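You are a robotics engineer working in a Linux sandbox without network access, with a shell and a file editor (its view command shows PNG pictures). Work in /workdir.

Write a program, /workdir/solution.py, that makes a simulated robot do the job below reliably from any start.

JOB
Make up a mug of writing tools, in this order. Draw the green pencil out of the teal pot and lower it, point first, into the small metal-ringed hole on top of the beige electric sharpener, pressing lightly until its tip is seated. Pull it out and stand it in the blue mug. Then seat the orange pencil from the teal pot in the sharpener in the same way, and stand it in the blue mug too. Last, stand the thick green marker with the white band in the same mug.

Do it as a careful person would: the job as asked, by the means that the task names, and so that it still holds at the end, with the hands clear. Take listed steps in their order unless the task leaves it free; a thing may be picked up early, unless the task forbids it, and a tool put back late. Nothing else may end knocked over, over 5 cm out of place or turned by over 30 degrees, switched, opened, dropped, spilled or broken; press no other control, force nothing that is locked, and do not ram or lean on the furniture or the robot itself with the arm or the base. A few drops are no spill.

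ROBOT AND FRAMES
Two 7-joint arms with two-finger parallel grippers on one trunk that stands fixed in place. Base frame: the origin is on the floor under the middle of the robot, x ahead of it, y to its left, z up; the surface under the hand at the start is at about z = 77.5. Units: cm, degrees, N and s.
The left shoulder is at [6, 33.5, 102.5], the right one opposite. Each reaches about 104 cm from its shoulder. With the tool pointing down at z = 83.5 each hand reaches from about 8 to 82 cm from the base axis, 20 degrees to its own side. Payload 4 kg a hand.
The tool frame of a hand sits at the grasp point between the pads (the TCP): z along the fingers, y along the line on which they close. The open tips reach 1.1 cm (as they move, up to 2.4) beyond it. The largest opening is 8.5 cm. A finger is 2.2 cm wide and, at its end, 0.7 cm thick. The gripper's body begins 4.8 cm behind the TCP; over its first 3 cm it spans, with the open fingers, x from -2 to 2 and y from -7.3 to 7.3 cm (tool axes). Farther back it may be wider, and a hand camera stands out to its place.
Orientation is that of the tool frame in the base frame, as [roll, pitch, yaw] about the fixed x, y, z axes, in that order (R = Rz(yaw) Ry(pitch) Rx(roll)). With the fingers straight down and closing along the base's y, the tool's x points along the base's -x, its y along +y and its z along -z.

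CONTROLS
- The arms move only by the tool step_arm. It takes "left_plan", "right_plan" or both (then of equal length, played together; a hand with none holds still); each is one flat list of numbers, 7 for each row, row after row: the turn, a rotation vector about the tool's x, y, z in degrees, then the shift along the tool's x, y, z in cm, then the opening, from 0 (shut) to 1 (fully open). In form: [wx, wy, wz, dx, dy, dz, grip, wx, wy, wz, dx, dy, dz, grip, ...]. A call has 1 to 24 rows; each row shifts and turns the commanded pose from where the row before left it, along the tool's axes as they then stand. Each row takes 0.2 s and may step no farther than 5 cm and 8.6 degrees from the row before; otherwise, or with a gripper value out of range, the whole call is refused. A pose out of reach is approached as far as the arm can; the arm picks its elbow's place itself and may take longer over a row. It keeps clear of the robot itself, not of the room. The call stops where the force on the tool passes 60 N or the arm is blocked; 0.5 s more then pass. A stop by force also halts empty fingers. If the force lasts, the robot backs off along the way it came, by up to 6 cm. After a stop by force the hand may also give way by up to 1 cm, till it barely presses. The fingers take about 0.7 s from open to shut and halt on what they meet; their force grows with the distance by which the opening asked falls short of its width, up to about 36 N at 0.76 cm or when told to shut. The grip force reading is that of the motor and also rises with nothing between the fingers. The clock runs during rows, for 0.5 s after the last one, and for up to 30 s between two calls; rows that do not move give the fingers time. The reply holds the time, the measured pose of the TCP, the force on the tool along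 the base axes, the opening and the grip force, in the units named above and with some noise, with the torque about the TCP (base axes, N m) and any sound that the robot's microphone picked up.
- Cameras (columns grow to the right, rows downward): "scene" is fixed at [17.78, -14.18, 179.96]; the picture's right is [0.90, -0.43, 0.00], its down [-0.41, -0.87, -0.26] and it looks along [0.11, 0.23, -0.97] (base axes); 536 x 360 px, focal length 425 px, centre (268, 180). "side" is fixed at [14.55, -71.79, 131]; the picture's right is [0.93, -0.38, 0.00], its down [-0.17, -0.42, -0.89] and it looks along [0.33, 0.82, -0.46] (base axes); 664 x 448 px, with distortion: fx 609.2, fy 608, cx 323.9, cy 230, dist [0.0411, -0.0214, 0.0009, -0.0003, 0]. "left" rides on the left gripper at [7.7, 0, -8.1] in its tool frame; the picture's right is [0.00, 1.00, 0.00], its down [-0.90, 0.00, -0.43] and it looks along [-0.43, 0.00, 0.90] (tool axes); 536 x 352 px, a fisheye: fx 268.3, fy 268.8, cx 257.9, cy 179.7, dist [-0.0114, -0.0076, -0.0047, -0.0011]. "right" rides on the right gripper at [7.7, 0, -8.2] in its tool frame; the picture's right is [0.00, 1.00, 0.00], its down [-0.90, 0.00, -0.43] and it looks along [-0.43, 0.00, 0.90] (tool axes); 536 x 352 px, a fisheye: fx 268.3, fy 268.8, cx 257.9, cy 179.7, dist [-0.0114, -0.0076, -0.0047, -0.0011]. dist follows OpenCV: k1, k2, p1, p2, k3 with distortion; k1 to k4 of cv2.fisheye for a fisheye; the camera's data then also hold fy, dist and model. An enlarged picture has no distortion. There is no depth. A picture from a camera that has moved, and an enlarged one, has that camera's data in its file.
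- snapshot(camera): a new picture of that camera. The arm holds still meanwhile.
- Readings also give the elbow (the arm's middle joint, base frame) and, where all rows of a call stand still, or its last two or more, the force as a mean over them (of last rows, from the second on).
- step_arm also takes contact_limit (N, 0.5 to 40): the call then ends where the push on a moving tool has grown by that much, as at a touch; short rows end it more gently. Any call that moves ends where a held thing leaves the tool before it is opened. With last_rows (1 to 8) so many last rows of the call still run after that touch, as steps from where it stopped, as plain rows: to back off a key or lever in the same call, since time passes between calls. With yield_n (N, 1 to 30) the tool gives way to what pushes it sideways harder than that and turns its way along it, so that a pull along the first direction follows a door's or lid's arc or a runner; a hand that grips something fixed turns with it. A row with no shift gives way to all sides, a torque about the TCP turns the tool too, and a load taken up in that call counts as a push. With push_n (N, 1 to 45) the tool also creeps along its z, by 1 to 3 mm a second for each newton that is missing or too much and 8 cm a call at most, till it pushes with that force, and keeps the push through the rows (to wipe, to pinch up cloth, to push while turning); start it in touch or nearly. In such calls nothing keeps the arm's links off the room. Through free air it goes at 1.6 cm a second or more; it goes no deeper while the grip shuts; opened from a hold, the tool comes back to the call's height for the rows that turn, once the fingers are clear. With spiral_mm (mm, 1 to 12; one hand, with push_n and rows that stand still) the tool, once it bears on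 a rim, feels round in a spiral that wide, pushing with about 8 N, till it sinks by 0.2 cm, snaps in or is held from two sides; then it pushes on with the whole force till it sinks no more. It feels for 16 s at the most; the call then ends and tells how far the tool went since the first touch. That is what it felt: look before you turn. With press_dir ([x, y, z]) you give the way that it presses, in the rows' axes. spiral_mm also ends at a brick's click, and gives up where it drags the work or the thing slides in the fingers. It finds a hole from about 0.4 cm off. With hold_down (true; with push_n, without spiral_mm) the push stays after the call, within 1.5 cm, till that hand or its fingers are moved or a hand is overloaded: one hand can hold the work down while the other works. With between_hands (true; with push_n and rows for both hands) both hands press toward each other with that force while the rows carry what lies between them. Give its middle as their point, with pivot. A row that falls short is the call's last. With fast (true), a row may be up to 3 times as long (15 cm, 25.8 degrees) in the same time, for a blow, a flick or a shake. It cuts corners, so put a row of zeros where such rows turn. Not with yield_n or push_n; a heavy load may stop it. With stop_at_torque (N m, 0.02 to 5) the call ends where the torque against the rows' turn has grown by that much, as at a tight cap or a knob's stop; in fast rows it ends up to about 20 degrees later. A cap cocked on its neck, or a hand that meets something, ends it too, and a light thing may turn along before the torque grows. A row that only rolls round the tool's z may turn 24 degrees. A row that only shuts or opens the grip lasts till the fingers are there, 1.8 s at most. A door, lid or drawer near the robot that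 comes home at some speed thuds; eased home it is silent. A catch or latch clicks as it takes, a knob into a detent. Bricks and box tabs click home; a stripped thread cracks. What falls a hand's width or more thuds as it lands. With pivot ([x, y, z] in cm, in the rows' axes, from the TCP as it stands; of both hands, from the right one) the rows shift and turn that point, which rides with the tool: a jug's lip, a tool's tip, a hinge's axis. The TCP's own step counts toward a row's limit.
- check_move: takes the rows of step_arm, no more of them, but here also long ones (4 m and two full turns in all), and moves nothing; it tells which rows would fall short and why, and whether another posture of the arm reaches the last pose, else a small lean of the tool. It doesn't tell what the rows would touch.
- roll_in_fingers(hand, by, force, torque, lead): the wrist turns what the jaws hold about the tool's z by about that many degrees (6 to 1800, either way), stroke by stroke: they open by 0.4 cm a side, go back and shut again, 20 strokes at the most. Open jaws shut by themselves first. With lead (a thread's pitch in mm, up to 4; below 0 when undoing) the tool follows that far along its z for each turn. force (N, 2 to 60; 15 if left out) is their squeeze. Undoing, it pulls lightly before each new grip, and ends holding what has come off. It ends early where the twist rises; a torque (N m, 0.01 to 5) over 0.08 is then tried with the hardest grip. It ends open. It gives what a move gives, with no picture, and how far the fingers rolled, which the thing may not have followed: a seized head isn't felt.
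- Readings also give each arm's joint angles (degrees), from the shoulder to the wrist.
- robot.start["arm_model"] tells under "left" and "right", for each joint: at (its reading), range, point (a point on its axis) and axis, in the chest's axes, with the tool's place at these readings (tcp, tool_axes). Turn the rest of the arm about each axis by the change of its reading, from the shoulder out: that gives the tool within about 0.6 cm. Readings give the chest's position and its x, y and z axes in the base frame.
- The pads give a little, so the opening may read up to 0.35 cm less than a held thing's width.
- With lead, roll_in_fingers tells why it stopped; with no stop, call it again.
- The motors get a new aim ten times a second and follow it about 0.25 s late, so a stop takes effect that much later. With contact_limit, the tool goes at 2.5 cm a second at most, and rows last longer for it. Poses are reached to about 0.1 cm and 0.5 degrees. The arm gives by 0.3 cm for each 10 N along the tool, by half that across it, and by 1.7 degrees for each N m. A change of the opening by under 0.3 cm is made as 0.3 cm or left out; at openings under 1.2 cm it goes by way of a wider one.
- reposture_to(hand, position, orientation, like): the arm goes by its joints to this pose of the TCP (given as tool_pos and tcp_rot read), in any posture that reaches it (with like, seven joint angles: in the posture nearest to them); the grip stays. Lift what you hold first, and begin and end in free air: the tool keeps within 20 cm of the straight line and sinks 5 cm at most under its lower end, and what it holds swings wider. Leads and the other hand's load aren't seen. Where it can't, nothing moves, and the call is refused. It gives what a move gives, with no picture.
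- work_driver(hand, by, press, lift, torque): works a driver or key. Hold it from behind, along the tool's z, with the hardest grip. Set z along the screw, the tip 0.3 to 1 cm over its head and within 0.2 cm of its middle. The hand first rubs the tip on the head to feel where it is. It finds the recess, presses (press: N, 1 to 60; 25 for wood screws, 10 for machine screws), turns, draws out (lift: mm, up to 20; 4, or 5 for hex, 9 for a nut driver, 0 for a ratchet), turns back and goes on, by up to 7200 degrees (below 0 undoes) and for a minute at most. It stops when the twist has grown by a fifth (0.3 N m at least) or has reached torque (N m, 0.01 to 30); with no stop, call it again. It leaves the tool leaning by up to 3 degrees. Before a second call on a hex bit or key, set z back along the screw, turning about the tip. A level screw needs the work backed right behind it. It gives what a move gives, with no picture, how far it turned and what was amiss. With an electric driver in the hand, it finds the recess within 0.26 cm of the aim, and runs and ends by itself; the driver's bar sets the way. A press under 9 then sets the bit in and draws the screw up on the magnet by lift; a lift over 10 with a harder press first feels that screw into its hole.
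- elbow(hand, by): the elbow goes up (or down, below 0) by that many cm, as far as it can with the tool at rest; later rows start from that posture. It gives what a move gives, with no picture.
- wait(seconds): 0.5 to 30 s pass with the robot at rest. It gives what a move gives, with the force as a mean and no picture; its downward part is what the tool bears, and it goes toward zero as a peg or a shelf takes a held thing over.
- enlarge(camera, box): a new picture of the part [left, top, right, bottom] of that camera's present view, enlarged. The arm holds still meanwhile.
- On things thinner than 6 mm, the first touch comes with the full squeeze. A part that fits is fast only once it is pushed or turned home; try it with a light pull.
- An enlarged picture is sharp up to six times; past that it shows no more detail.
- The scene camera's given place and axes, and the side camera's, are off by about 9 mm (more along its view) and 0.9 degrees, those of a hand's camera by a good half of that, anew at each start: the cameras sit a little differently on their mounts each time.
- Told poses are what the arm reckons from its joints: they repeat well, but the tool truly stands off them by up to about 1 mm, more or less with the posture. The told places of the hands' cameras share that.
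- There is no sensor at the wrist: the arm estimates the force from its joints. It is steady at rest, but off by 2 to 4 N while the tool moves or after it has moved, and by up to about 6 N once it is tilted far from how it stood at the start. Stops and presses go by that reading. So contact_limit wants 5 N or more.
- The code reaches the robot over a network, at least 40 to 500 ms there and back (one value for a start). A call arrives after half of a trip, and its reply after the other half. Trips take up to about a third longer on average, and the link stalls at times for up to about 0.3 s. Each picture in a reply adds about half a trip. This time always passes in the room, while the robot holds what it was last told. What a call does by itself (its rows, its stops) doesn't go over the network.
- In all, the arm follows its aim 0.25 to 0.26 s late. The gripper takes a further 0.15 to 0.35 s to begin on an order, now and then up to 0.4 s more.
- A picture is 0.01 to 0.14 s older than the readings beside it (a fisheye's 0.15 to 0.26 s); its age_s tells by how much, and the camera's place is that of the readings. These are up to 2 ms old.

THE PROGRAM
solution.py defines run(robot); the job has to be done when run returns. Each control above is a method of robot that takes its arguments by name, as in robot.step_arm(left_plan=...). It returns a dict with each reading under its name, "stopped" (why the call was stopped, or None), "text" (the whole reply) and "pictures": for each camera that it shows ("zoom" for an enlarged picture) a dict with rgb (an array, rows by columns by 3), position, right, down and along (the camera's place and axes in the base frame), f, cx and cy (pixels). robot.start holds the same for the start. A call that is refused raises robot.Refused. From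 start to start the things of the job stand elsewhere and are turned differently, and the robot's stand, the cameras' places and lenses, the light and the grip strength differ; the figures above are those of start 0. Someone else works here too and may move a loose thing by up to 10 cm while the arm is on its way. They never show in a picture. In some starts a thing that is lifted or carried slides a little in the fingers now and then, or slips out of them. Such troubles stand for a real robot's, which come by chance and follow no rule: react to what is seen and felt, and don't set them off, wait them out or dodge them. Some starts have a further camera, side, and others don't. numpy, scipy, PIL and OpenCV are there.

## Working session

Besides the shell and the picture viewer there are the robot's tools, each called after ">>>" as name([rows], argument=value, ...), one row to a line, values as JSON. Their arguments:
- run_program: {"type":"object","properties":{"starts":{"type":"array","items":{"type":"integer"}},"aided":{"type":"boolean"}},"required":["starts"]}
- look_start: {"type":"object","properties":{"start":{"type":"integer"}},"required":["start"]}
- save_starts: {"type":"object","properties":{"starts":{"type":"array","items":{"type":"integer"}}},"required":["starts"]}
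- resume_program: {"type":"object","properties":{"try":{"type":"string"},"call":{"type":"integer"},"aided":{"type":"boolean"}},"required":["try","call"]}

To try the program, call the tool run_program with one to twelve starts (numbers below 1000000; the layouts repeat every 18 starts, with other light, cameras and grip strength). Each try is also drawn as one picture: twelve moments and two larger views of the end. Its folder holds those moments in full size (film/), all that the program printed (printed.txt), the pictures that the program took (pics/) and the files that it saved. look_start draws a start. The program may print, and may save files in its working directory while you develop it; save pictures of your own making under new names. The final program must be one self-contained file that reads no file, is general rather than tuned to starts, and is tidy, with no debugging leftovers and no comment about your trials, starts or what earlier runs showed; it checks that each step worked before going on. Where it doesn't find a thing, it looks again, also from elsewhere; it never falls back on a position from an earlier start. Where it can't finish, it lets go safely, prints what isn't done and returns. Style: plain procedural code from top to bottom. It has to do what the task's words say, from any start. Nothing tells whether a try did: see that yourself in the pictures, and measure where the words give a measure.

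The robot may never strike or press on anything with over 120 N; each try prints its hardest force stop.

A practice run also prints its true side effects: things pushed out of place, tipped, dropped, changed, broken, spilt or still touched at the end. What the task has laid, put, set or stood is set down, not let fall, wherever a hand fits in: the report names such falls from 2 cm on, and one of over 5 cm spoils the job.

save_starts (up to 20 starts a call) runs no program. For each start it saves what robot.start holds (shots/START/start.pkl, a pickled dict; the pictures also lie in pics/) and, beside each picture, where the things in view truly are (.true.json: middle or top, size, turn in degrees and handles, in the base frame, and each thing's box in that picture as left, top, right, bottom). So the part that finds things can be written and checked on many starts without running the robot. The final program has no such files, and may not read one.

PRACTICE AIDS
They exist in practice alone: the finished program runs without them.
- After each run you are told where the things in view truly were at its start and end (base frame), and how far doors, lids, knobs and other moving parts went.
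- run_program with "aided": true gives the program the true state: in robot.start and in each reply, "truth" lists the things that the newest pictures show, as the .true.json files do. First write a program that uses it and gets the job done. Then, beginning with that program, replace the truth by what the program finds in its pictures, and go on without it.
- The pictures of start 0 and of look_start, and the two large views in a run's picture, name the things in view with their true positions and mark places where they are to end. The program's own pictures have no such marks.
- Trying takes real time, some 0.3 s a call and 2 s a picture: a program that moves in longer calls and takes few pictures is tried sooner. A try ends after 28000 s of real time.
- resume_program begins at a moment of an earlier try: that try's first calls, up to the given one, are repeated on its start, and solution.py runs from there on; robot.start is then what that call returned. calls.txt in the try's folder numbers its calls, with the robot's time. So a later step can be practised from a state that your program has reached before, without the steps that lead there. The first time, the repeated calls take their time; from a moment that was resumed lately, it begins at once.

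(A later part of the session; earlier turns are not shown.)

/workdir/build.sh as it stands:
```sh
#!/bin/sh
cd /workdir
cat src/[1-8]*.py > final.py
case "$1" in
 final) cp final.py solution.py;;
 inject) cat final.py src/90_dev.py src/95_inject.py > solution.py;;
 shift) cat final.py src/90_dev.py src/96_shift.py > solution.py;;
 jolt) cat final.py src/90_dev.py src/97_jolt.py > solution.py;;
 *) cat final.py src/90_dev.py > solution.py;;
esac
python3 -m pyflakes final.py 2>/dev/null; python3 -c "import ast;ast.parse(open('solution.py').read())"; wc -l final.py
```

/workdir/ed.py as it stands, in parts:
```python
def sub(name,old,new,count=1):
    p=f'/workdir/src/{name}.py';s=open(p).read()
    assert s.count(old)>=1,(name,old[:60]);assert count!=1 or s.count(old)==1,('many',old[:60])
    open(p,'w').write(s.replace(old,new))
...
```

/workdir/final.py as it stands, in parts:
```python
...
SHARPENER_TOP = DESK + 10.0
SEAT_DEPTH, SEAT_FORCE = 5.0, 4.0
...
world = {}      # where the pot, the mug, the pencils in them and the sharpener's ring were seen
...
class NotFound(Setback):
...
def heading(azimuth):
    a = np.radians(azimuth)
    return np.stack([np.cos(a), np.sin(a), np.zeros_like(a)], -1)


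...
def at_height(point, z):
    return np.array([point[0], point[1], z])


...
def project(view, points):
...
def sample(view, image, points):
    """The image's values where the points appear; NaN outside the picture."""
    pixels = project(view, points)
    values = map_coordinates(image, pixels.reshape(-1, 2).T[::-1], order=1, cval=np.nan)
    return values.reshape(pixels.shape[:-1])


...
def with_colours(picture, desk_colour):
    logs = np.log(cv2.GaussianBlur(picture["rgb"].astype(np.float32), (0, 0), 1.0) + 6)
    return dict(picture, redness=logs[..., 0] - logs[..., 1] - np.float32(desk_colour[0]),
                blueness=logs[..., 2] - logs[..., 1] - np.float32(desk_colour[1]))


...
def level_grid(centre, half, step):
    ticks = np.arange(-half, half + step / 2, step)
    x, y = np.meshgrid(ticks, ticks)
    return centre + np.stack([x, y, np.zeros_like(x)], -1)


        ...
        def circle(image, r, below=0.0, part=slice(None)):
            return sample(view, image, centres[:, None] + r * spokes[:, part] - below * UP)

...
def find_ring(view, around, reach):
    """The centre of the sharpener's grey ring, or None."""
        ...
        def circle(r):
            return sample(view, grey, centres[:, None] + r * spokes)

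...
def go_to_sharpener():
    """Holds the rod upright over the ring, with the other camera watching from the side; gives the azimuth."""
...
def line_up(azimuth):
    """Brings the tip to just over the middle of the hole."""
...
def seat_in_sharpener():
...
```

```bash
cd /workdir && cat > chk025.py <<'E'
import glob, json, numpy as np
from PIL import Image, ImageDraw
tiles=[]
for d in sorted(glob.glob('runs/025_start*')):
    f=sorted(glob.glob(d+'/pics/*_zoom.png'))[-2]
    im=Image.open(f).convert('RGB'); im.thumbnail((380,330))
    t=Image.new('RGB',(380,330)); t.paste(im,(0,0)); ImageDraw.Draw(t).text((4,4),d[-5:],fill=(255,255,0)); tiles.append(t)
sheet=Image.new('RGB',(380*4,330*3))
for i,t in enumerate(tiles): sheet.paste(t,(380*(i%4),330*(i//4)))
sheet.save('sheet025_mugs.png')
d='runs/025_start42007'
calls={int(l.split()[0]):l.split()[1:] for l in open(d+'/calls.txt')}
fs=[f for f in sorted(glob.glob(d+'/pics/*_zoom.png')) if 195<=int(f.split('/')[-1][:3])<=300]
print([(f.split('/')[-1][:3],calls[int(f.split('/')[-1][:3])][0]) for f in fs])
tiles=[]
for f in fs:
    im=Image.open(f).convert('RGB'); im.thumbnail((250,300))
    n=int(f.split('/')[-1][:3])
    t=Image.new('RGB',(250,300)); t.paste(im,(0,0)); ImageDraw.Draw(t).text((4,4),f"{n} {calls[n][0]}s",fill=(255,0,0)); tiles.append(t)
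rows=(len(tiles)+5)//6
sheet=Image.new('RGB',(250*6,300*rows))
for i,t in enumerate(tiles): sheet.paste(t,(250*(i%6),300*(i//6)))
sheet.save('sheet025_42007.png')
print(' '.join(f"{n}:{c[0]}:{c[2][:4]}" for n,c in calls.items() if 198<=n<=292))
E
python3 chk025.py
```

```text
[('200', '242.0'), ('203', '244.1'), ('206', '248.4'), ('208', '250.7'), ('214', '254.3'), ('217', '256.9'), ('221', '259.8'), ('223', '261.0'), ('226', '266.4'), ('228', '267.7'), ('235', '272.6'), ('237', '274.2'), ('241', '277.4'), ('243', '278.4'), ('247', '280.9'), ('249', '282.6'), ('254', '291.9'), ('256', '294.3'), ('260', '298.9'), ('263', '302.3'), ('266', '305.8'), ('268', '309.1'), ('274', '314.2'), ('276', '321.0'), ('279', '326.7'), ('281', '332.5')]
198:240.4:step 199:241.2:step 200:242.0:step 201:242.8:step 202:243.9:wait 203:244.1:enla 204:245.2:wait 205:245.3:enla 206:248.4:step 207:249.6:step 208:250.7:wait 209:250.8:enla 210:252.0:wait 211:252.1:enla 212:253.0:step 213:254.2:wait 214:254.3:enla 215:255.4:wait 216:255.5:enla 217:256.9:step 218:257.7:step 219:258.5:step 220:259.6:wait 221:259.8:enla 222:260.9:wait 223:261.0:enla 224:264.1:step 225:265.3:step 226:266.4:wait 227:266.5:enla 228:267.7:wait 229:267.8:enla 230:268.7:step 231:269.8:wait 232:269.9:enla 233:271.1:wait 234:271.2:enla 235:272.6:step 236:273.4:step 237:274.2:step 238:275.0:step 239:276.1:wait 240:276.2:enla 241:277.4:wait 242:277.5:enla 243:278.4:step 244:279.5:wait 245:279.6:enla 246:280.8:wait 247:280.9:enla 248:281.8:step 249:282.6:step 250:283.4:step 251:284.2:step 252:285.1:step 253:288.9:step 254:291.9:step 255:293.1:wait 256:294.3:step 257:295.4:wait 258:296.6:step 259:297.7:wait 260:298.9:step 261:300.0:wait 262:301.2:step 263:302.3:wait 264:303.5:step 265:304.6:wait 266:305.8:step 267:307.0:wait 268:309.1:wait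 269:311.5:step 270:312.6:wait 271:312.7:enla 272:313.9:wait 273:314.0:enla 274:314.2:chec 275:319.6:step 276:321.0:elbo 277:321.1:chec 278:325.6:step 279:326.7:wait 280:326.8:enla 281:332.5:step 282:333.6:wait 283:333.7:enla 284:334.6:step 285:339.4:step 286:341.8:step 287:342.9:wait 288:343.0:enla 289:344.5:step 290:347.1:step 291:347.2:chec 292:348.4:step
```

View /workdir/sheet025_mugs.png

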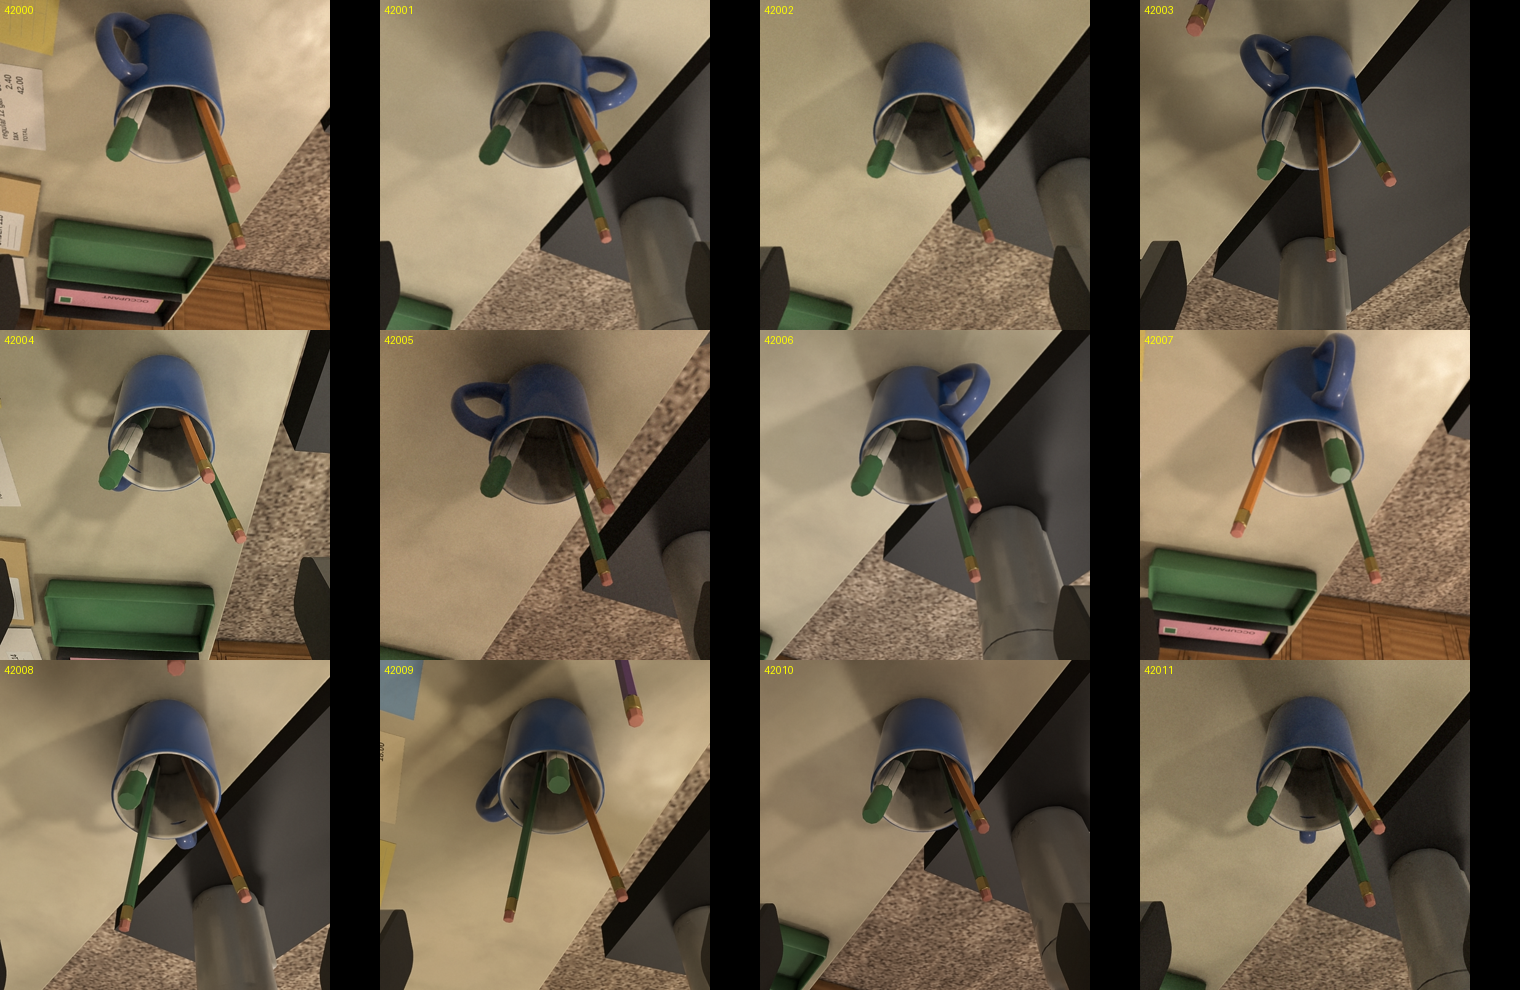

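View /workdir/sheet025_42007.png

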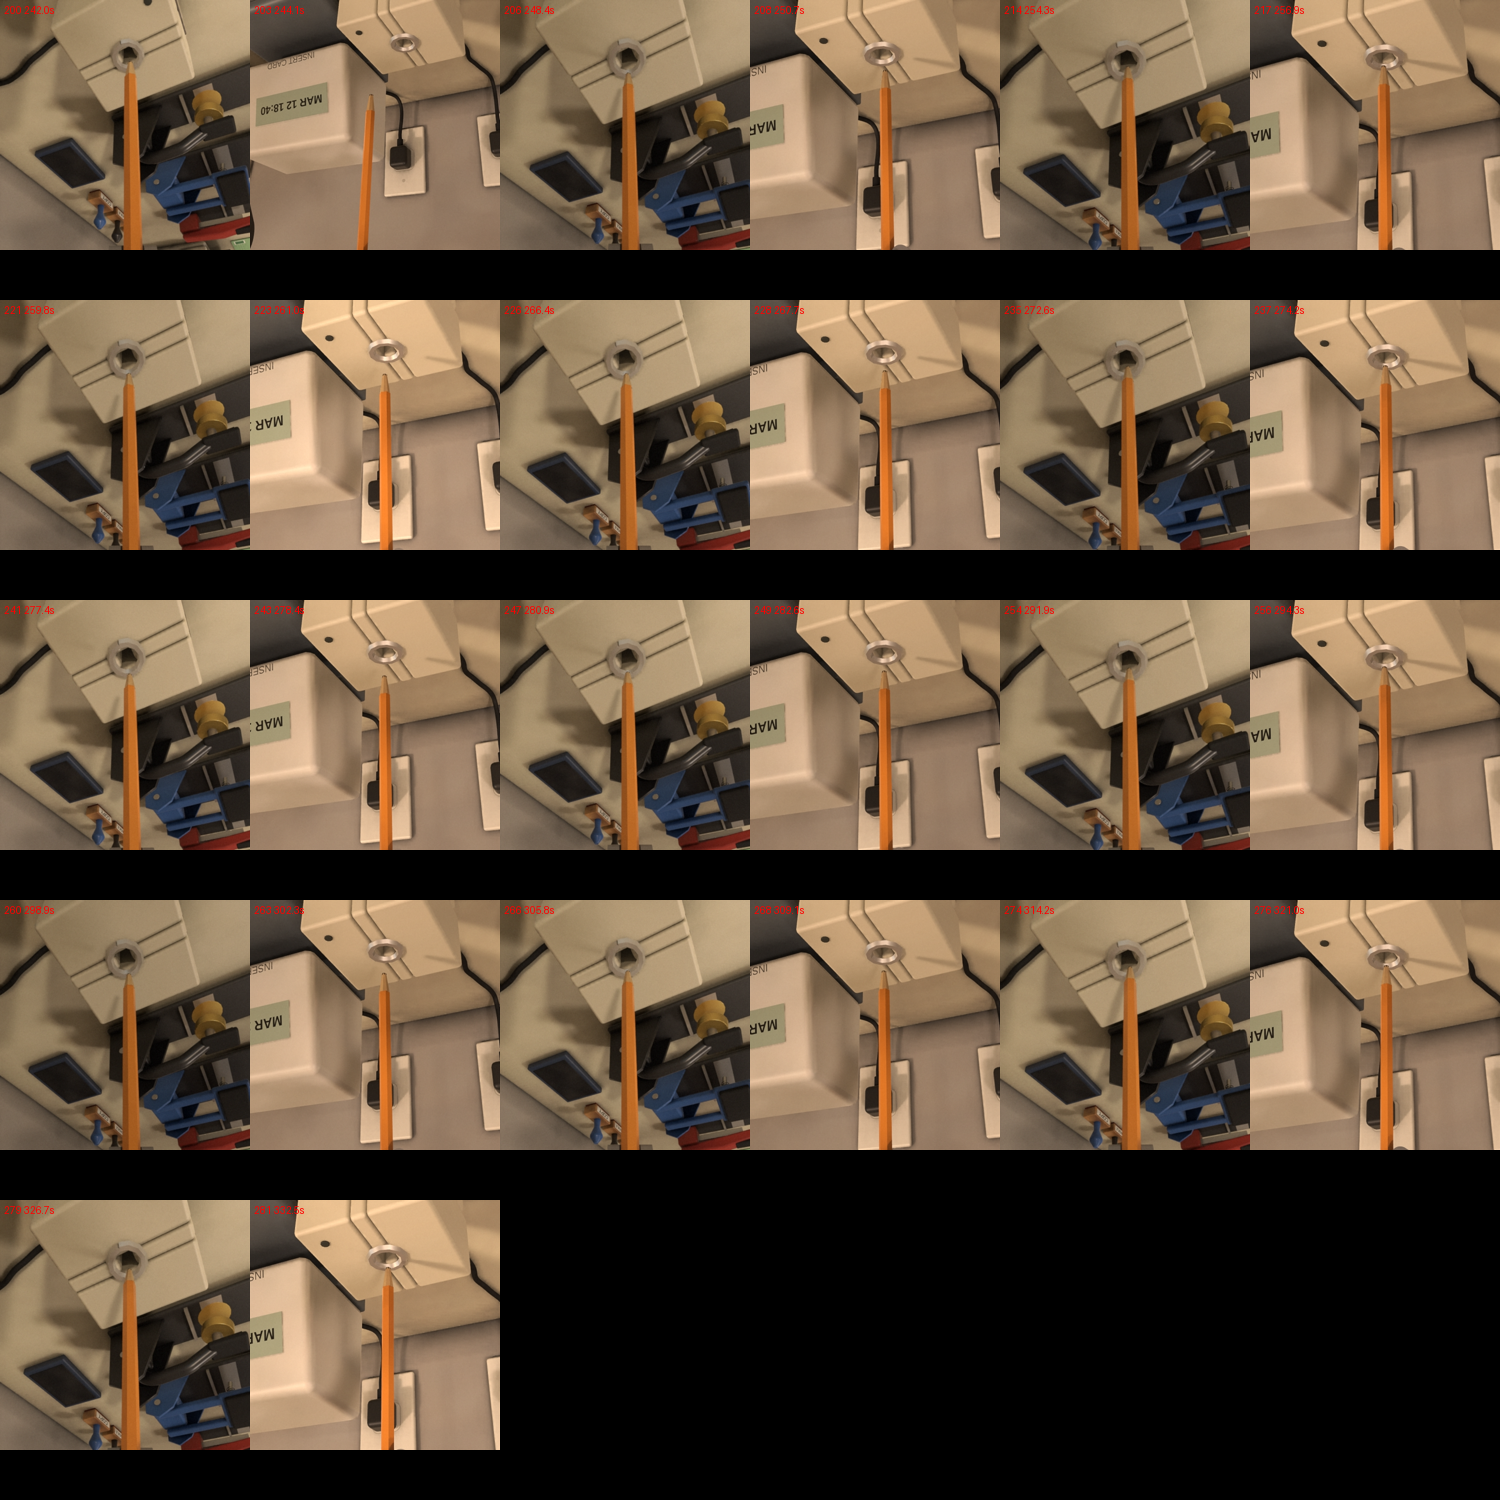

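```bash
cd /workdir && cp solution.py final_025.py && rm -rf src_v7 && cp -r src src_v7 && awk '$1>=160 && $1<=226' runs/025_start42007/calls.txt | awk '{printf "%s:%s:%s  ", $1,$2,$4}' && cat > solution.py <<'E'
def run(robot):
    s = robot.start
    print(s["text"][:1500])
    print(robot.wait(seconds=1.0)["text"][:1500])
    for cam, box in (("right", [170, 60, 350, 240]), ("left", [190, 60, 330, 200])):
        robot.enlarge(camera=cam, box=box)
E
```

```text
160:196.3:step_arm  161:197.5:wait  162:197.6:enlarge  163:201.5:step_arm  164:203.1:step_arm  165:205.5:step_arm  166:205.6:check_move  167:209.3:step_arm  168:209.4:check_move  169:214.7:step_arm  170:215.8:wait  171:216.0:enlarge  172:217.2:wait  173:217.3:enlarge  174:220.0:step_arm  175:221.1:wait  176:221.2:enlarge  177:222.4:wait  178:222.5:enlarge  179:223.9:step_arm  180:224.8:step_arm  181:225.6:step_arm  182:226.4:step_arm  183:227.5:wait  184:227.6:enlarge  185:228.7:wait  186:228.9:enlarge  187:231.9:step_arm  188:233.1:step_arm  189:234.2:wait  190:234.4:enlarge  191:235.5:wait  192:235.6:enlarge  193:236.5:step_arm  194:237.7:wait  195:237.8:enlarge  196:238.9:wait  197:239.1:enlarge  198:240.4:step_arm  199:241.2:step_arm  200:242.0:step_arm  201:242.8:step_arm  202:243.9:wait  203:244.1:enlarge  204:245.2:wait  205:245.3:enlarge  206:248.4:step_arm  207:249.6:step_arm  208:250.7:wait  209:250.8:enlarge  210:252.0:wait  211:252.1:enlarge  212:253.0:step_arm  213:254.2:wait  214:254.3:enlarge  215:255.4:wait  216:255.5:enlarge  217:256.9:step_arm  218:257.7:step_arm  219:258.5:step_arm  220:259.6:wait  221:259.8:enlarge  222:260.9:wait  223:261.0:enlarge  224:264.1:step_arm  225:265.3:step_arm  226:266.4:wait  
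```

>>> resume_program(try="025_start42007", call=187)

```text
start 42007: the program ran to its end; ended at 234 s after 3 calls; force stops 0; side effects: pencil is still touched; picture: runs/026_start42007/film.png
truly, at the start (base frame, cm): pencil middle [38.7, -2.0, 86.7], turned -36.0 degrees; pencil middle [38.7, 2.0, 86.7], turned 36.0 degrees; marker middle [34.0, -10.5, 78.2], turned 180.0 degrees; store receipt middle [50.5, 25.5, 77.5], turned -88.0 degrees; pencil middle [35.0, -3.2, 86.7], turned -108.0 degrees; hole punch lever middle [68.4, 32.0, 83.3], turned to -0.0 degrees (shut 0.0, open 11.0); index card middle [50.5, 11.5, 77.5], turned -90.0 degrees; expense card middle [50.5, 40.0, 77.5], turned -93.0 degrees; pencil middle [32.6, 0.0, 86.7], turned 180.0 degrees; seal embosser lever middle [69.1, 17.0, 83.8], turned to -0.0 degrees (shut 0.0, open 11.0); pencil middle [35.0, 3.2, 86.7], turned 108.0 degrees; mug middle [33.2, 40.9, 82.2], turned -93.0 degrees; hole punch middle [68.3, 32.0, 81.2], turned -90.0 degrees; teal pencil pot middle [36.0, 0.0, 82.5], turned 180.0 degrees; seal embosser middle [68.3, 17.0, 82.5], turned -90.0 degrees; stapler lever middle [69.7, 48.0, 82.8], turned to -0.0 degrees (shut 0.0, open 11.0)
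truly, at the end (base frame, cm): pencil middle [30.2, 43.4, 86.9], turned 28.0 degrees; pencil sharpener hole top [70.0, 2.0, 82.5], turned -90.0 degrees; mug blue top [33.3, 42.7, 78.2], turned -93.0 degrees; pencil middle [69.9, 2.1, 96.3], turned -10.0 degrees; marker middle [34.0, -10.5, 78.2], turned 180.0 degrees; pencil sharpener middle [70.0, 2.0, 82.5], turned -90.0 degrees; seal embosser lever middle [69.1, 17.0, 83.8], turned to -0.0 degrees (shut 0.0, open 11.0); time stamp clock middle [75.5, -14.0, 85.5], turned -90.0 degrees; seal embosser middle [68.3, 17.0, 82.5], turned -90.0 degrees; pencil middle [35.0, 3.2, 86.7], turned 108.0 degrees; index card middle [50.5, 11.5, 77.5], turned -90.0 degrees; pencil middle [35.0, -3.2, 86.7], turned -108.0 degrees; pencil sharpener cord middle [88.6, 3.6, 78.8]; pencil middle [32.6, 0.0, 86.7], turned 180.0 degrees; gift certificate middle [50.5, -3.0, 77.5], turned -92.0 degrees; pencil sharpener plug middle [98.0, 5.0, 88.0], turned -90.0 degrees
truly, parts that move: hole punch lever turns from 0 (shut) to 11 (open) degrees: -0 at the start, -0 to -0 on the way, -0 at the end; seal embosser lever turns from 0 (shut) to 11 (open) degrees: -0 at the start, -0 to -0 on the way, -0 at the end; stapler lever turns from 0 (shut) to 11 (open) degrees: -0 at the start, -0 to -0 on the way, -0 at the end; adding machine clear key slides from 0 (shut) to 3 (open) mm: -0 at the start, -0 to -0 on the way, -0 at the end; adding machine four key slides from 0 (shut) to 3 (open) mm: -0 at the start, -0 to -0 on the way, -0 at the end; adding machine one key slides from 0 (shut) to 3 (open) mm: -0 at the start, -0 to -0 on the way, -0 at the end; adding machine seven key slides from 0 (shut) to 3 (open) mm: -0 at the start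, -0 to -0 on the way, -0 at the end; adding machine five key slides from 0 (shut) to 3 (open) mm: -0 at the start, -0 to -0 on the way, -0 at the end
clock: 231.9
left_tool_pos: [53.53, 9.25, 106.34]
left_tcp_rot: [179.9, 35.0, 156.1]
left_wrist_force: [0.0, 4.0, -1.5]
left_ft_torque: [-0.32, -0.14, -0.34]
left_width: 8.51
left_finger_force: 0.1
left_joint angles: [56.8, 9.4, 34.1, 105.1, -8.6, 32.4, -175.0]
left_elbow: [10.5, 27.3, 143.89]
right_tool_pos: [69.96, 2.27, 102.25]
right_tcp_rot: [179.9, 31.1, -116.0]
right_wrist_force: [0.2, 0.8, 3.2]
right_ft_torque: [-0.44, -0.03, 0.22]
right_width: 0.76
right_finger_force: 30.6
right_joint angles: [32.9, 46.1, 32.0, 53.4, -50.0, 69.5, -117.5]
right_elbow: [31.99, -16.91, 131.39]
right joints allow a turn about the tool's z of: [60.0, -330.0]
chest position: [-0.0, 0.01, 102.49]
chest axes: [[1.0, 0.0, 0.0], [0.0, 1.0, 0.0], [0.0, 0.0, 1.0]]
stopped in row 12 (right hand): the force on the tool changed by as much as was asked; the commanded pose now lies on the row's line, as far along as the tool got
clock: 233.5
left_tool_pos: [53.53, 9.24, 106.34]
left_tcp_rot: [179.9, 35.0, 156.1]
left_wrist_force: [0.0, 3.9, -1.4]
left_mean force: [-0.01, 3.93, -1.37]
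left_ft_torque: [-0.3, -0.13, -0.32]
left_width: 8.51
left_finger_force: 0.0
left_joint angles: [56.8, 9.4, 34.1, 105.1, -8.6, 32.4, -175.0]
left_elbow: [10.5, 27.3, 143.89]
right_tool_pos: [69.96, 2.27, 102.25]
right_tcp_rot: [179.9, 31.2, -116.0]
right_wrist_force: [0.3, 0.9, 3.0]
right_mean force: [0.21, 0.9, 3.06]
right_ft_torque: [-0.45, -0.05, 0.22]
right_width: 0.76
right_finger_force: 30.5
right_joint angles: [32.9, 46.1, 32.0, 53.4, -50.0, 69.5, -117.5]
right_elbow: [31.99, -16.91, 131.39]
chest position: [-0.0, 0.01, 102.49]
chest axes: [[1.0, 0.0, 0.0], [0.0, 1.0, 0.0], [0.0, 0.0, 1.0]]
```

```bash
cd /workdir && ls runs/026_start42007/pics | tail -8 && python3 - <<'E'
import glob
from PIL import Image
fs=sorted(glob.glob('runs/026_start42007/pics/*_zoom.png'))[-2:]
ims=[Image.open(f).convert('RGB') for f in fs]
print([i.size for i in ims])
s=Image.new('RGB',(sum(i.size[0] for i in ims),max(i.size[1] for i in ims)))
x=0
for i in ims: s.paste(i,(x,0)); x+=i.size[0]
s.save('probe026.png')
E
```

```text
221_zoom.json
221_zoom.png
222_zoom.json
222_zoom.png
[(536, 536), (536, 536)]
```

View /workdir/probe026.png

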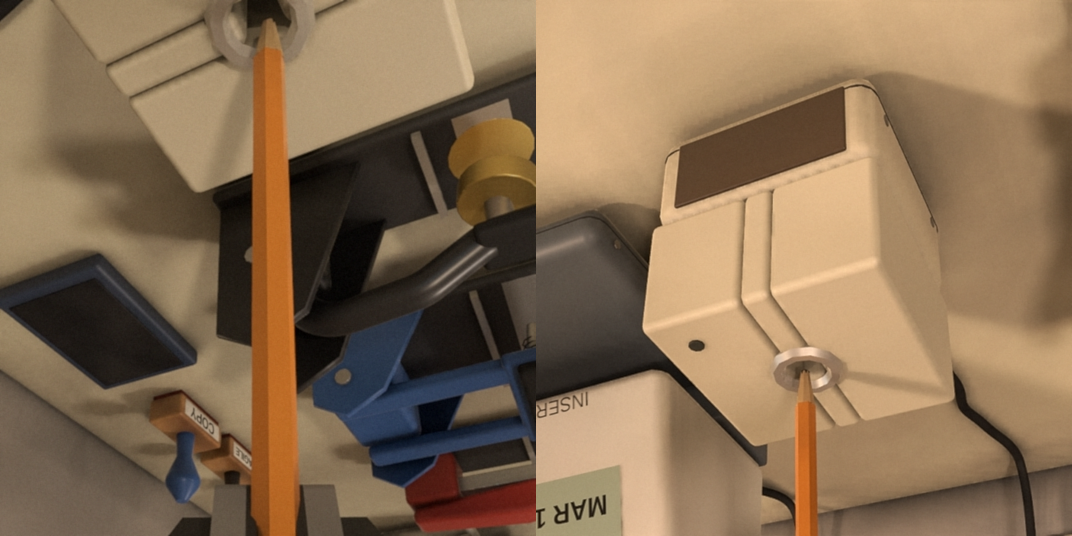

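```bash
cd /workdir && cp final_025.py solution.py && ls runs | tail -36 | tr '\n' ' '; echo; python3 - <<'E'
import glob,re
# count ring measurements (wait, enlarge, wait, enlarge) per try
for pre in ('021','022','023','024','025'):
    out=[]
    for d in sorted(glob.glob(f'runs/{pre}_start*')):
        c=[l.split()[3] for l in open(d+'/calls.txt')]
        s=''.join({'wait':'w','enlarge':'e','step_arm':'s','check_move':'c'}.get(x,'o') for x in c)
        out.append((d.split('start')[1],len(re.findall('wewe',s))))
    print(pre,out)
E
ls *.py | tr '\n' ' '; cat runs/025_start42007/pics/214_zoom.json
```

```text
021_start8909 021_start9010 021_start9111 021_start9212 022_start8808 023_start31000 023_start31001 023_start31002 023_start31003 023_start31004 023_start31005 023_start31006 023_start31007 023_start31008 024_start31009 024_start31010 024_start31011 024_start31012 024_start31013 024_start31014 024_start31015 024_start31016 024_start31017 025_start42000 025_start42001 025_start42002 025_start42003 025_start42004 025_start42005 025_start42006 025_start42007 025_start42008 025_start42009 025_start42010 025_start42011 026_start42007 
021 [('8101', 8), ('8202', 9), ('8303', 8), ('8404', 13), ('8505', 8), ('8606', 8), ('8707', 9), ('8808', 11), ('8909', 9), ('9010', 9), ('9111', 10), ('9212', 9)]
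022 [('8808', 10)]
023 [('31000', 9), ('31001', 9), ('31002', 13), ('31003', 9), ('31004', 8), ('31005', 8), ('31006', 10), ('31007', 8), ('31008', 9)]
024 [('31009', 8), ('31010', 13), ('31011', 9), ('31012', 10), ('31013', 8), ('31014', 9), ('31015', 11), ('31016', 10), ('31017', 17)]
025 [('42000', 8), ('42001', 9), ('42002', 8), ('42003', 10), ('42004', 8), ('42005', 8), ('42006', 9), ('42007', 18), ('42008', 10), ('42009', 8), ('42010', 10), ('42011', 9)]
aided_v1.py chk025.py ds.py dv.py e1.py e2.py ed.py final.py final_021.py final_023.py final_025.py final_old.py kin.py lint.py mont.py rep.py ringset.py showlog.py solution.py sv.py t10.py t11.py t12.py t13.py t14.py t15.py t16.py t17.py t2.py t3.py t4.py t40.py t41.py t42.py t43.py t44.py t45.py t46.py t47.py t48.py t49.py t5.py t50.py t51.py t52.py t53.py t54.py t55.py t56.py t6.py t7.py t8.py t9.py tools_truth.py vt.py {"position": [65.29, -7.42, 105.78], "right": [-0.8995, 0.437, 0.0008], "down": [0.2401, 0.4926, 0.8364], "along": [0.3651, 0.7525, -0.5481], "f": 588.4, "cx": 267.5, "cy": 426.9, "age_s": 0.223}
```

```bash
cd /workdir && cat ringset.py | head -60; cat > t57.py <<'E'
import sys, json, glob, importlib, numpy as np, cv2
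from PIL import Image
import final_025 as N, final_023 as O
def load(f):
    j=json.load(open(f.replace('.png','.json')))
    v={k:(np.array(x,float) if isinstance(x,list) else x) for k,x in j.items()}
    v['rgb']=np.array(Image.open(f).convert('RGB')); return v
d=sys.argv[1]; nums=[int(x) for x in sys.argv[2].split(',')]
desk={}
for h in ('left','right'):
    p=load(f'{d}/pics/000_{h}.png'); pl=N.with_colours(p,(0,0))
    g=N.level_grid(N.at_height(p['position']+[7.7,0,0],N.DESK),12.0,0.5)
    desk[h]=[np.nanmedian(N.sample(p,pl[n],g)) for n in ('redness','blueness')]
tiles=[]
for k,n in enumerate(nums):
    h=('right','left')[k%2]
    v=N.with_colours(load(f'{d}/pics/{n:03d}_zoom.png'),desk[h])
    a=N.find_ring(v,np.array([70.,2,87.6]),3.0); b=O.find_ring(v,np.array([70.,2,87.6]),3.0)
    print(n,h,a and (a[0].round(3),round(a[1],2)),b and (b[0].round(3),round(b[1],2)))
    c=N.project(v,a[0]); S=5; R=60
    M=np.array([[S,0,R*S-S*c[0]],[0,S,R*S-S*c[1]]])
    im=cv2.warpAffine(v['rgb'],M,(2*R*S,2*R*S),flags=cv2.INTER_CUBIC)
    bl=cv2.warpAffine(v['blueness'],M,(2*R*S,2*R*S),flags=cv2.INTER_CUBIC)
    bl=np.repeat((np.clip((bl+0.1)/0.35,0,1)*255).astype(np.uint8)[...,None],3,2).copy()
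    for r in (N.RING_RADIUS-N.RING_WIDTH/2,N.RING_RADIUS+N.RING_WIDTH/2,0):
        for p in N.project(v,a[0]+r*N.heading(np.arange(0,360,10.))):
            q=M@[*p,1]
            for t in (im,bl): cv2.circle(t,(int(round(q[0])),int(round(q[1]))),1,(255,0,0),-1)
    tiles.append(np.vstack([im,bl]))
Image.fromarray(np.hstack(tiles)).resize((1600,int(1600*1200/(600*len(tiles))))).save('ring_dbg.png')
E
python3 t57.py runs/025_start42007 107,110,214,217,235,237,254,256,279,281; python3 t57.py runs/025_start42007 214,217,279,281 >/dev/null
```

```text
exec(open('final.py').read())
import glob,json,pickle
from PIL import Image
POTS={0:(41,-5),11:(41,-5),15:(41,-5),2:(36,-10),7:(36,-10),16:(36,-10),5:(36,0),13:(36,0),14:(36,0)}
def load(f):
    p={k:(np.array(v) if isinstance(v,list) else v) for k,v in json.load(open(f+'.json')).items()}
    p['rgb']=np.array(Image.open(f+'.png').convert('RGB'));return p
S=[]
for run in sorted(glob.glob('runs/02[0134]_*')):
    n=int(run.split('start')[1]);px,py=POTS.get(n%18,(36,-5));ring=np.array([px+34,py+2,87.6]);dc={}
    for h in ('left','right'):
        s=load(f'{run}/pics/000_{h}');plain=with_colours(s,(0,0))
        place=s['position']+8.1*unit(0.9*s['along']-0.43*s['down'])-7.7*unit(-0.43*s['along']-0.9*s['down'])
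        dc[h]=[np.nanmedian(sample(s,plain[k],level_grid(at_height(place,DESK),12,.5))) for k in('redness','blueness')]
    for f in sorted(glob.glob(run+'/pics/*_zoom.json')):
        j={k:(np.array(v) if isinstance(v,list) else v) for k,v in json.load(open(f)).items()}
        q=project(j,ring)
        if not(30<q[0]<506 and 30<q[1]<506) or (ring-j['position'])@j['along']<5 or j['f']/apart(ring,j['position'])<17: continue
        h='left' if j['position'][1]>ring[1]+8 else 'right'
        S.append((n,f[:-5],h,dc[h],ring))
pickle.dump(S,open('ringset.pkl','wb'));print(len(S))
107 right (array([69.747,  2.149, 87.6  ]), 0.87) (array([69.747,  2.149, 87.6  ]), 0.6)
110 left (array([71.029,  1.932, 87.6  ]), 0.93) (array([71.029,  1.932, 87.6  ]), 0.75)
214 right (array([69.757,  2.139, 87.6  ]), 0.89) (array([69.758,  2.137, 87.6  ]), 0.64)
217 left (array([71.012,  1.976, 87.6  ]), 0.98) (array([71.013,  1.976, 87.6  ]), 0.79)
235 right (array([69.752,  2.141, 87.6  ]), 0.9) (array([69.752,  2.142, 87.6  ]), 0.64)
237 left (array([71.009,  1.97 , 87.6  ]), 0.96) (array([71.022,  1.98 , 87.6  ]), 0.78)
254 right (array([69.717,  2.151, 87.6  ]), 0.9) (array([69.717,  2.152, 87.6  ]), 0.64)
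256 left (array([71.022,  1.971, 87.6  ]), 1.0) (array([71.022,  1.971, 87.6  ]), 0.82)
279 right (array([69.731,  2.175, 87.6  ]), 0.9) (array([69.73 ,  2.177, 87.6  ]), 0.63)
281 left (array([71.009,  1.968, 87.6  ]), 1.0) (array([71.009,  1.968, 87.6  ]), 0.83)
```

View /workdir/ring_dbg.png

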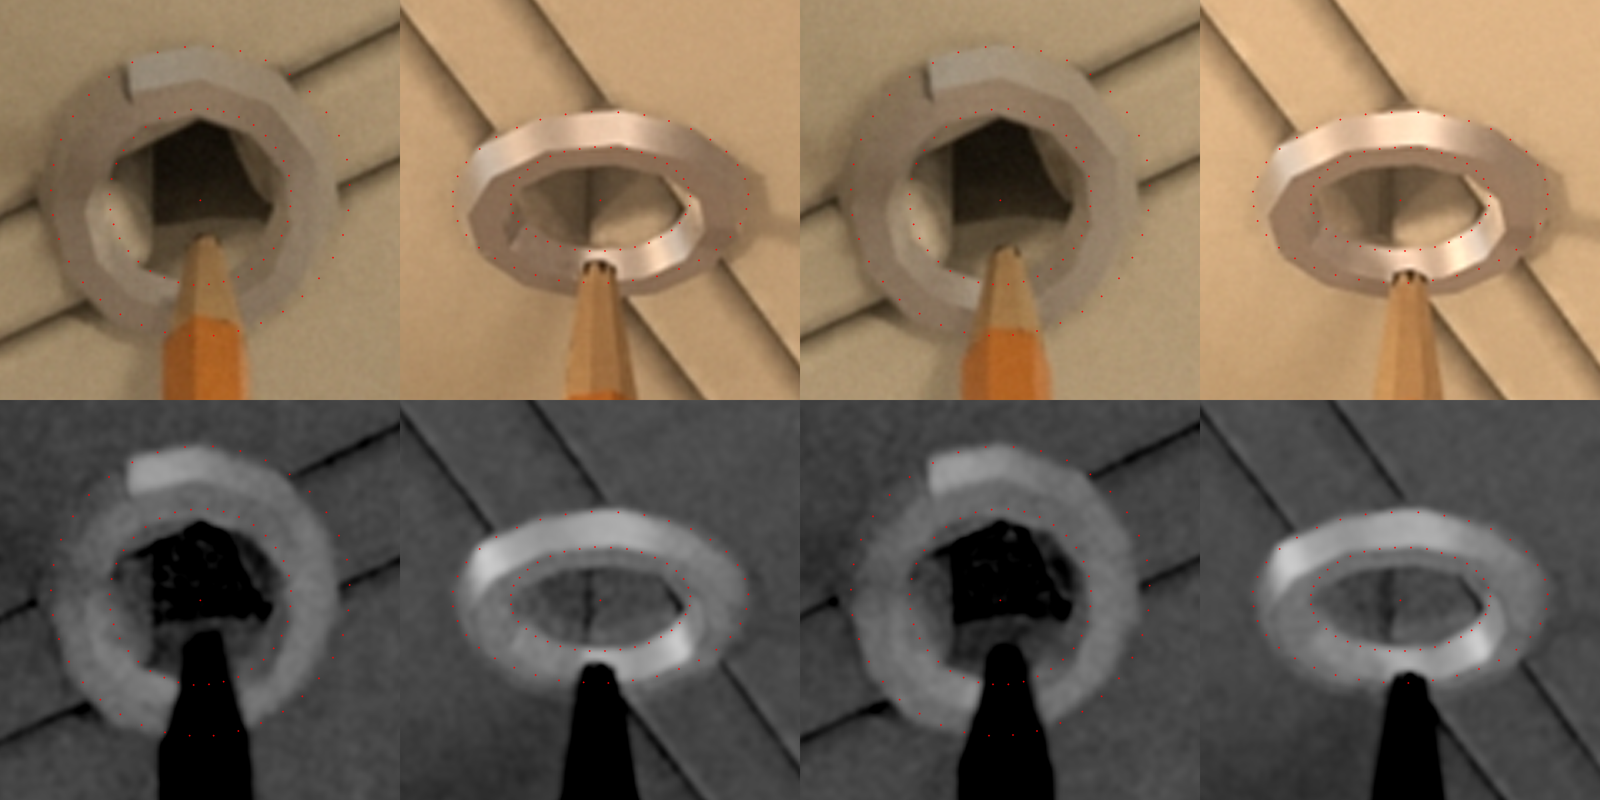

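```bash
cd /workdir && cat ed.py && python3 - <<'E'
import numpy as np
rng=np.random.default_rng(0)
def trial(bias,off,c=0.13):
    for k,o in enumerate(off):
        if np.abs(bias+o+rng.uniform(-.05,.05,2)).max()<c: return k+1
    return 99
for name,off in (('same aim',[np.zeros(2)]*8),*((f'spiral {s}',[s*np.sqrt(k)*np.array([np.cos(np.radians(137.5*k)),np.sin(np.radians(137.5*k))]) for k in range(8)]) for s in (0.05,0.06,0.07,0.08))):
    row=[]
    for b in (0.08,0.12,0.16,0.2,0.25):
        r=np.array([trial(b*np.array([np.cos(a),np.sin(a)]),off) for a in rng.uniform(0,6.283,3000)])
        row.append(f'b={b}: ok {np.mean(r<99):.2f} n {r[r<99].mean() if (r<99).any() else 0:.1f}')
    print(name,' | '.join(row))
E
```

```text
def sub(name,old,new,count=1):
    p=f'/workdir/src/{name}.py';s=open(p).read()
    assert s.count(old)>=1,(name,old[:60]);assert count!=1 or s.count(old)==1,('many',old[:60])
    open(p,'w').write(s.replace(old,new))
def between(name,a,b,new):
    p=f'/workdir/src/{name}.py';s=open(p).read()
    i=s.index(a);j=s.index(b,i) if b else len(s)
    open(p,'w').write(s[:i]+new+s[j:])
same aim b=0.08: ok 1.00 n 1.0 | b=0.12: ok 1.00 n 1.4 | b=0.16: ok 0.93 n 2.7 | b=0.2: ok 0.23 n 4.0 | b=0.25: ok 0.00 n 0.0
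spiral 0.05 b=0.08: ok 1.00 n 1.0 | b=0.12: ok 1.00 n 1.4 | b=0.16: ok 1.00 n 2.5 | b=0.2: ok 0.92 n 4.4 | b=0.25: ok 0.47 n 6.1
spiral 0.06 b=0.08: ok 1.00 n 1.0 | b=0.12: ok 1.00 n 1.4 | b=0.16: ok 1.00 n 2.5 | b=0.2: ok 0.96 n 4.3 | b=0.25: ok 0.65 n 5.9
spiral 0.07 b=0.08: ok 1.00 n 1.0 | b=0.12: ok 1.00 n 1.5 | b=0.16: ok 1.00 n 2.4 | b=0.2: ok 0.97 n 4.1 | b=0.25: ok 0.77 n 5.6
spiral 0.08 b=0.08: ok 1.00 n 1.0 | b=0.12: ok 1.00 n 1.5 | b=0.16: ok 1.00 n 2.4 | b=0.2: ok 0.98 n 3.9 | b=0.25: ok 0.84 n 5.4
```

```bash
cd /workdir && python3 - <<'E'
from ed import sub
sub('60_steps','''def line_up(azimuth):
    """Brings the tip to just over the middle of the hole."""''','''def line_up(azimuth, aside):
    """Brings the tip to just over the hole, so far aside of the ring's middle."""''')
sub('60_steps','''goal = at_height(world["ring"], SHARPENER_TOP + 0.7)''','''goal = at_height(world["ring"] + aside, SHARPENER_TOP + 0.7)''')
sub('60_steps','''def seat_in_sharpener():
    azimuth = go_to_sharpener()
    for _ in range(6):
        line_up(azimuth)
''','''def seat_in_sharpener():
    """Seats the held pencil and pulls it out. After each miss the aim moves on along a small spiral."""
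    azimuth = go_to_sharpener()
    for misses in range(8):
        line_up(azimuth, SPIRAL_STEP * np.sqrt(misses) * heading(SPIRAL_TURN * misses))
''')
sub('10_head','''SEAT_DEPTH, SEAT_FORCE = 5.0, 4.0
''','''SEAT_DEPTH, SEAT_FORCE = 5.0, 4.0
SPIRAL_STEP, SPIRAL_TURN = 0.07, 137.5
''')
E
grep -n "line_up" src/*.py; ./build.sh final && python3 lint.py; md5sum solution.py final.py; diff final_025.py solution.py; awk 'length>120' solution.py | wc -l; python3 -c "
import solution as s, numpy as np
print([ (s.SPIRAL_STEP*np.sqrt(k)*s.heading(s.SPIRAL_TURN*k)).round(3) for k in range(8)])"; cp solution.py final_027.py
```

```text
src/60_steps.py:256:def line_up(azimuth, aside):
src/60_steps.py:289:        line_up(azimuth, SPIRAL_STEP * np.sqrt(misses) * heading(SPIRAL_TURN * misses))
src/90_dev.py:30:           "line_up press_home seat_in_sharpener stand_in bring_to_mug close_on fetch lay_down search_desk look_again").split(): _wrap(_n)
1408 final.py
unused top []
swap_hands undefined set() unused set() shadows {'worker', 'watcher'}
d1f88df1525ea575f84e05f85803d408  solution.py
d1f88df1525ea575f84e05f85803d408  final.py
32a33
> SPIRAL_STEP, SPIRAL_TURN = 0.07, 137.5
1205,1206c1206,1207
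< def line_up(azimuth):
<     """Brings the tip to just over the middle of the hole."""
---
> def line_up(azimuth, aside):
>     """Brings the tip to just over the hole, so far aside of the ring's middle."""
1210c1211
<         goal = at_height(world["ring"], SHARPENER_TOP + 0.7)
---
>         goal = at_height(world["ring"] + aside, SHARPENER_TOP + 0.7)
1234a1236
>     """Seats the held pencil and pulls it out. After each miss the aim moves on along a small spiral."""
1236,1237c1238,1239
<     for _ in range(6):
<         line_up(azimuth)
---
>     for misses in range(8):
>         line_up(azimuth, SPIRAL_STEP * np.sqrt(misses) * heading(SPIRAL_TURN * misses))
0
[array([0., 0., 0.]), array([-0.052,  0.047,  0.   ]), array([ 0.009, -0.099,  0.   ]), array([0.074, 0.096, 0.   ]), array([-0.138, -0.024,  0.   ]), array([ 0.132, -0.084,  0.   ]), array([-0.044,  0.166,  0.   ]), array([-0.086, -0.164,  0.   ])]
```

>>> run_program(starts=[42007])

```text
start 42007: the program ran to its end; ended at 976 s after 999 calls; force stops 0; side effects: marker was dropped, not set down; picture: runs/027_start42007/film.png
truly, at the start (base frame, cm): pencil middle [38.7, -2.0, 86.7], turned -36.0 degrees; pencil middle [38.7, 2.0, 86.7], turned 36.0 degrees; marker middle [34.0, -10.5, 78.2], turned 180.0 degrees; store receipt middle [50.5, 25.5, 77.5], turned -88.0 degrees; pencil middle [35.0, -3.2, 86.7], turned -108.0 degrees; hole punch lever middle [68.4, 32.0, 83.3], turned to -0.0 degrees (shut 0.0, open 11.0); index card middle [50.5, 11.5, 77.5], turned -90.0 degrees; expense card middle [50.5, 40.0, 77.5], turned -93.0 degrees; pencil middle [32.6, 0.0, 86.7], turned 180.0 degrees; seal embosser lever middle [69.1, 17.0, 83.8], turned to -0.0 degrees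 (shut 0.0, open 11.0); pencil middle [35.0, 3.2, 86.7], turned 108.0 degrees; mug middle [33.2, 40.9, 82.2], turned -93.0 degrees; hole punch middle [68.3, 32.0, 81.2], turned -90.0 degrees; teal pencil pot middle [36.0, 0.0, 82.5], turned 180.0 degrees; seal embosser middle [68.3, 17.0, 82.5], turned -90.0 degrees; stapler lever middle [69.7, 48.0, 82.8], turned to -0.0 degrees (shut 0.0, open 11.0)
truly, at the end (base frame, cm): pencil middle [30.3, 43.6, 86.9], turned 31.0 degrees; mug blue top [33.3, 42.7, 78.2], turned -93.0 degrees; pencil middle [31.1, 40.5, 86.9], turned 43.0 degrees; marker middle [36.8, 35.5, 84.0], turned 175.0 degrees; parcel middle [32.0, -53.0, 81.0], turned -95.0 degrees; mug middle [33.2, 40.9, 82.2], turned -93.0 degrees; pencil middle [46.8, -38.0, 77.8], turned 2.0 degrees; store receipt middle [50.5, 25.5, 77.5], turned -88.0 degrees; pencil middle [50.2, -38.0, 77.8], turned 178.0 degrees; pen middle [53.2, -38.0, 77.9], turned 0.0 degrees; hole punch lever middle [68.4, 32.0, 83.3], turned to -0.0 degrees (shut 0.0, open 11.0); expense card middle [50.5, 40.0, 77.5], turned -93.0 degrees; pencil middle [35.0, 3.2, 86.7], turned 108.0 degrees; adding machine total key middle [66.4, -41.7, 80.9], slid to -0.0 (shut 0.0, open 0.3); adding machine zero key middle [63.4, -35.5, 80.2], slid to -0.0 (shut 0.0, open 0.3); adding machine three key middle [66.4, -38.6, 80.9], slid to -0.0 (shut 0.0, open 0.3)
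truly, parts that move: hole punch lever turns from 0 (shut) to 11 (open) degrees: -0 at the start, -0 to -0 on the way, -0 at the end; seal embosser lever turns from 0 (shut) to 11 (open) degrees: -0 at the start, -0 to -0 on the way, -0 at the end; stapler lever turns from 0 (shut) to 11 (open) degrees: -0 at the start, -0 to -0 on the way, -0 at the end; adding machine clear key slides from 0 (shut) to 3 (open) mm: -0 at the start, -0 to -0 on the way, -0 at the end; adding machine four key slides from 0 (shut) to 3 (open) mm: -0 at the start, -0 to -0 on the way, -0 at the end; adding machine one key slides from 0 (shut) to 3 (open) mm: -0 at the start, -0 to -0 on the way, -0 at the end; adding machine seven key slides from 0 (shut) to 3 (open) mm: -0 at the start, -0 to -0 on the way, -0 at the end; adding machine five key slides from 0 (shut) to 3 (open) mm: -0 at the start, -0 to -0 on the way, -0 at the end
ool changed by as much as was asked; the commanded pose now lies on the row's line, as far along as the tool got
marker: stopped in row 2 (right hand): the force on the tool changed by as much as was asked (hand on the other arm); the commanded pose now lies on the row's line, as far along as the tool got
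marker: stopped in row 2 (right hand): the force on the tool changed by as much as was asked (hand on the other arm); the commanded pose now lies on the row's line, as far along as the tool got
marker: stopped in row 2 (right hand): the force on the tool changed by as much as was asked (hand on the other arm); the commanded pose now lies on the row's line, as far along as the tool got
marker: stopped in row 2 (right hand): the force on the tool changed by as much as was asked; the commanded pose now lies on the row's line, as far along as the tool got
marker: stopped in row 2 (right hand): the force on the tool changed by as much as was asked; the commanded pose now lies on the row's line, as far along as the tool got
marker: stopped in row 2 (right hand): the force on the tool changed by as much as was asked (hand on the other arm); the commanded pose now lies on the row's line, as far along as the tool got
marker: stopped in row 2 (right hand): the force on the tool changed by as much as was asked (hand on the other arm); the commanded pose now lies on the row's line, as far along as the tool got
marker: stopped in row 2 (right hand): the force on the tool changed by as much as was asked (hand on the other arm); the commanded pose now lies on the row's line, as far along as the tool got
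marker: stopped in row 2 (right hand): the force on the tool changed by as much as was asked (hand on the other arm); the commanded pose now lies on the row's line, as far along as the tool got
marker: stopped in row 2 (right hand): the force on the tool changed by as much as was asked (hand on the other arm); the commanded pose now lies on the row's line, as far along as the tool got
marker: stopped in row 2 (right hand): the force on the tool changed by as much as was asked (hand on the other arm); the commanded pose now lies on the row's line, as far along as the tool got
marker: stopped in row 2 (right hand): the force on the tool changed by as much as was asked (hand on the other arm); the commanded pose now lies on the row's line, as far along as the tool got
the right hand fell short
the right hand fell short
Not done: the marker still has to be stood in the mug.
```

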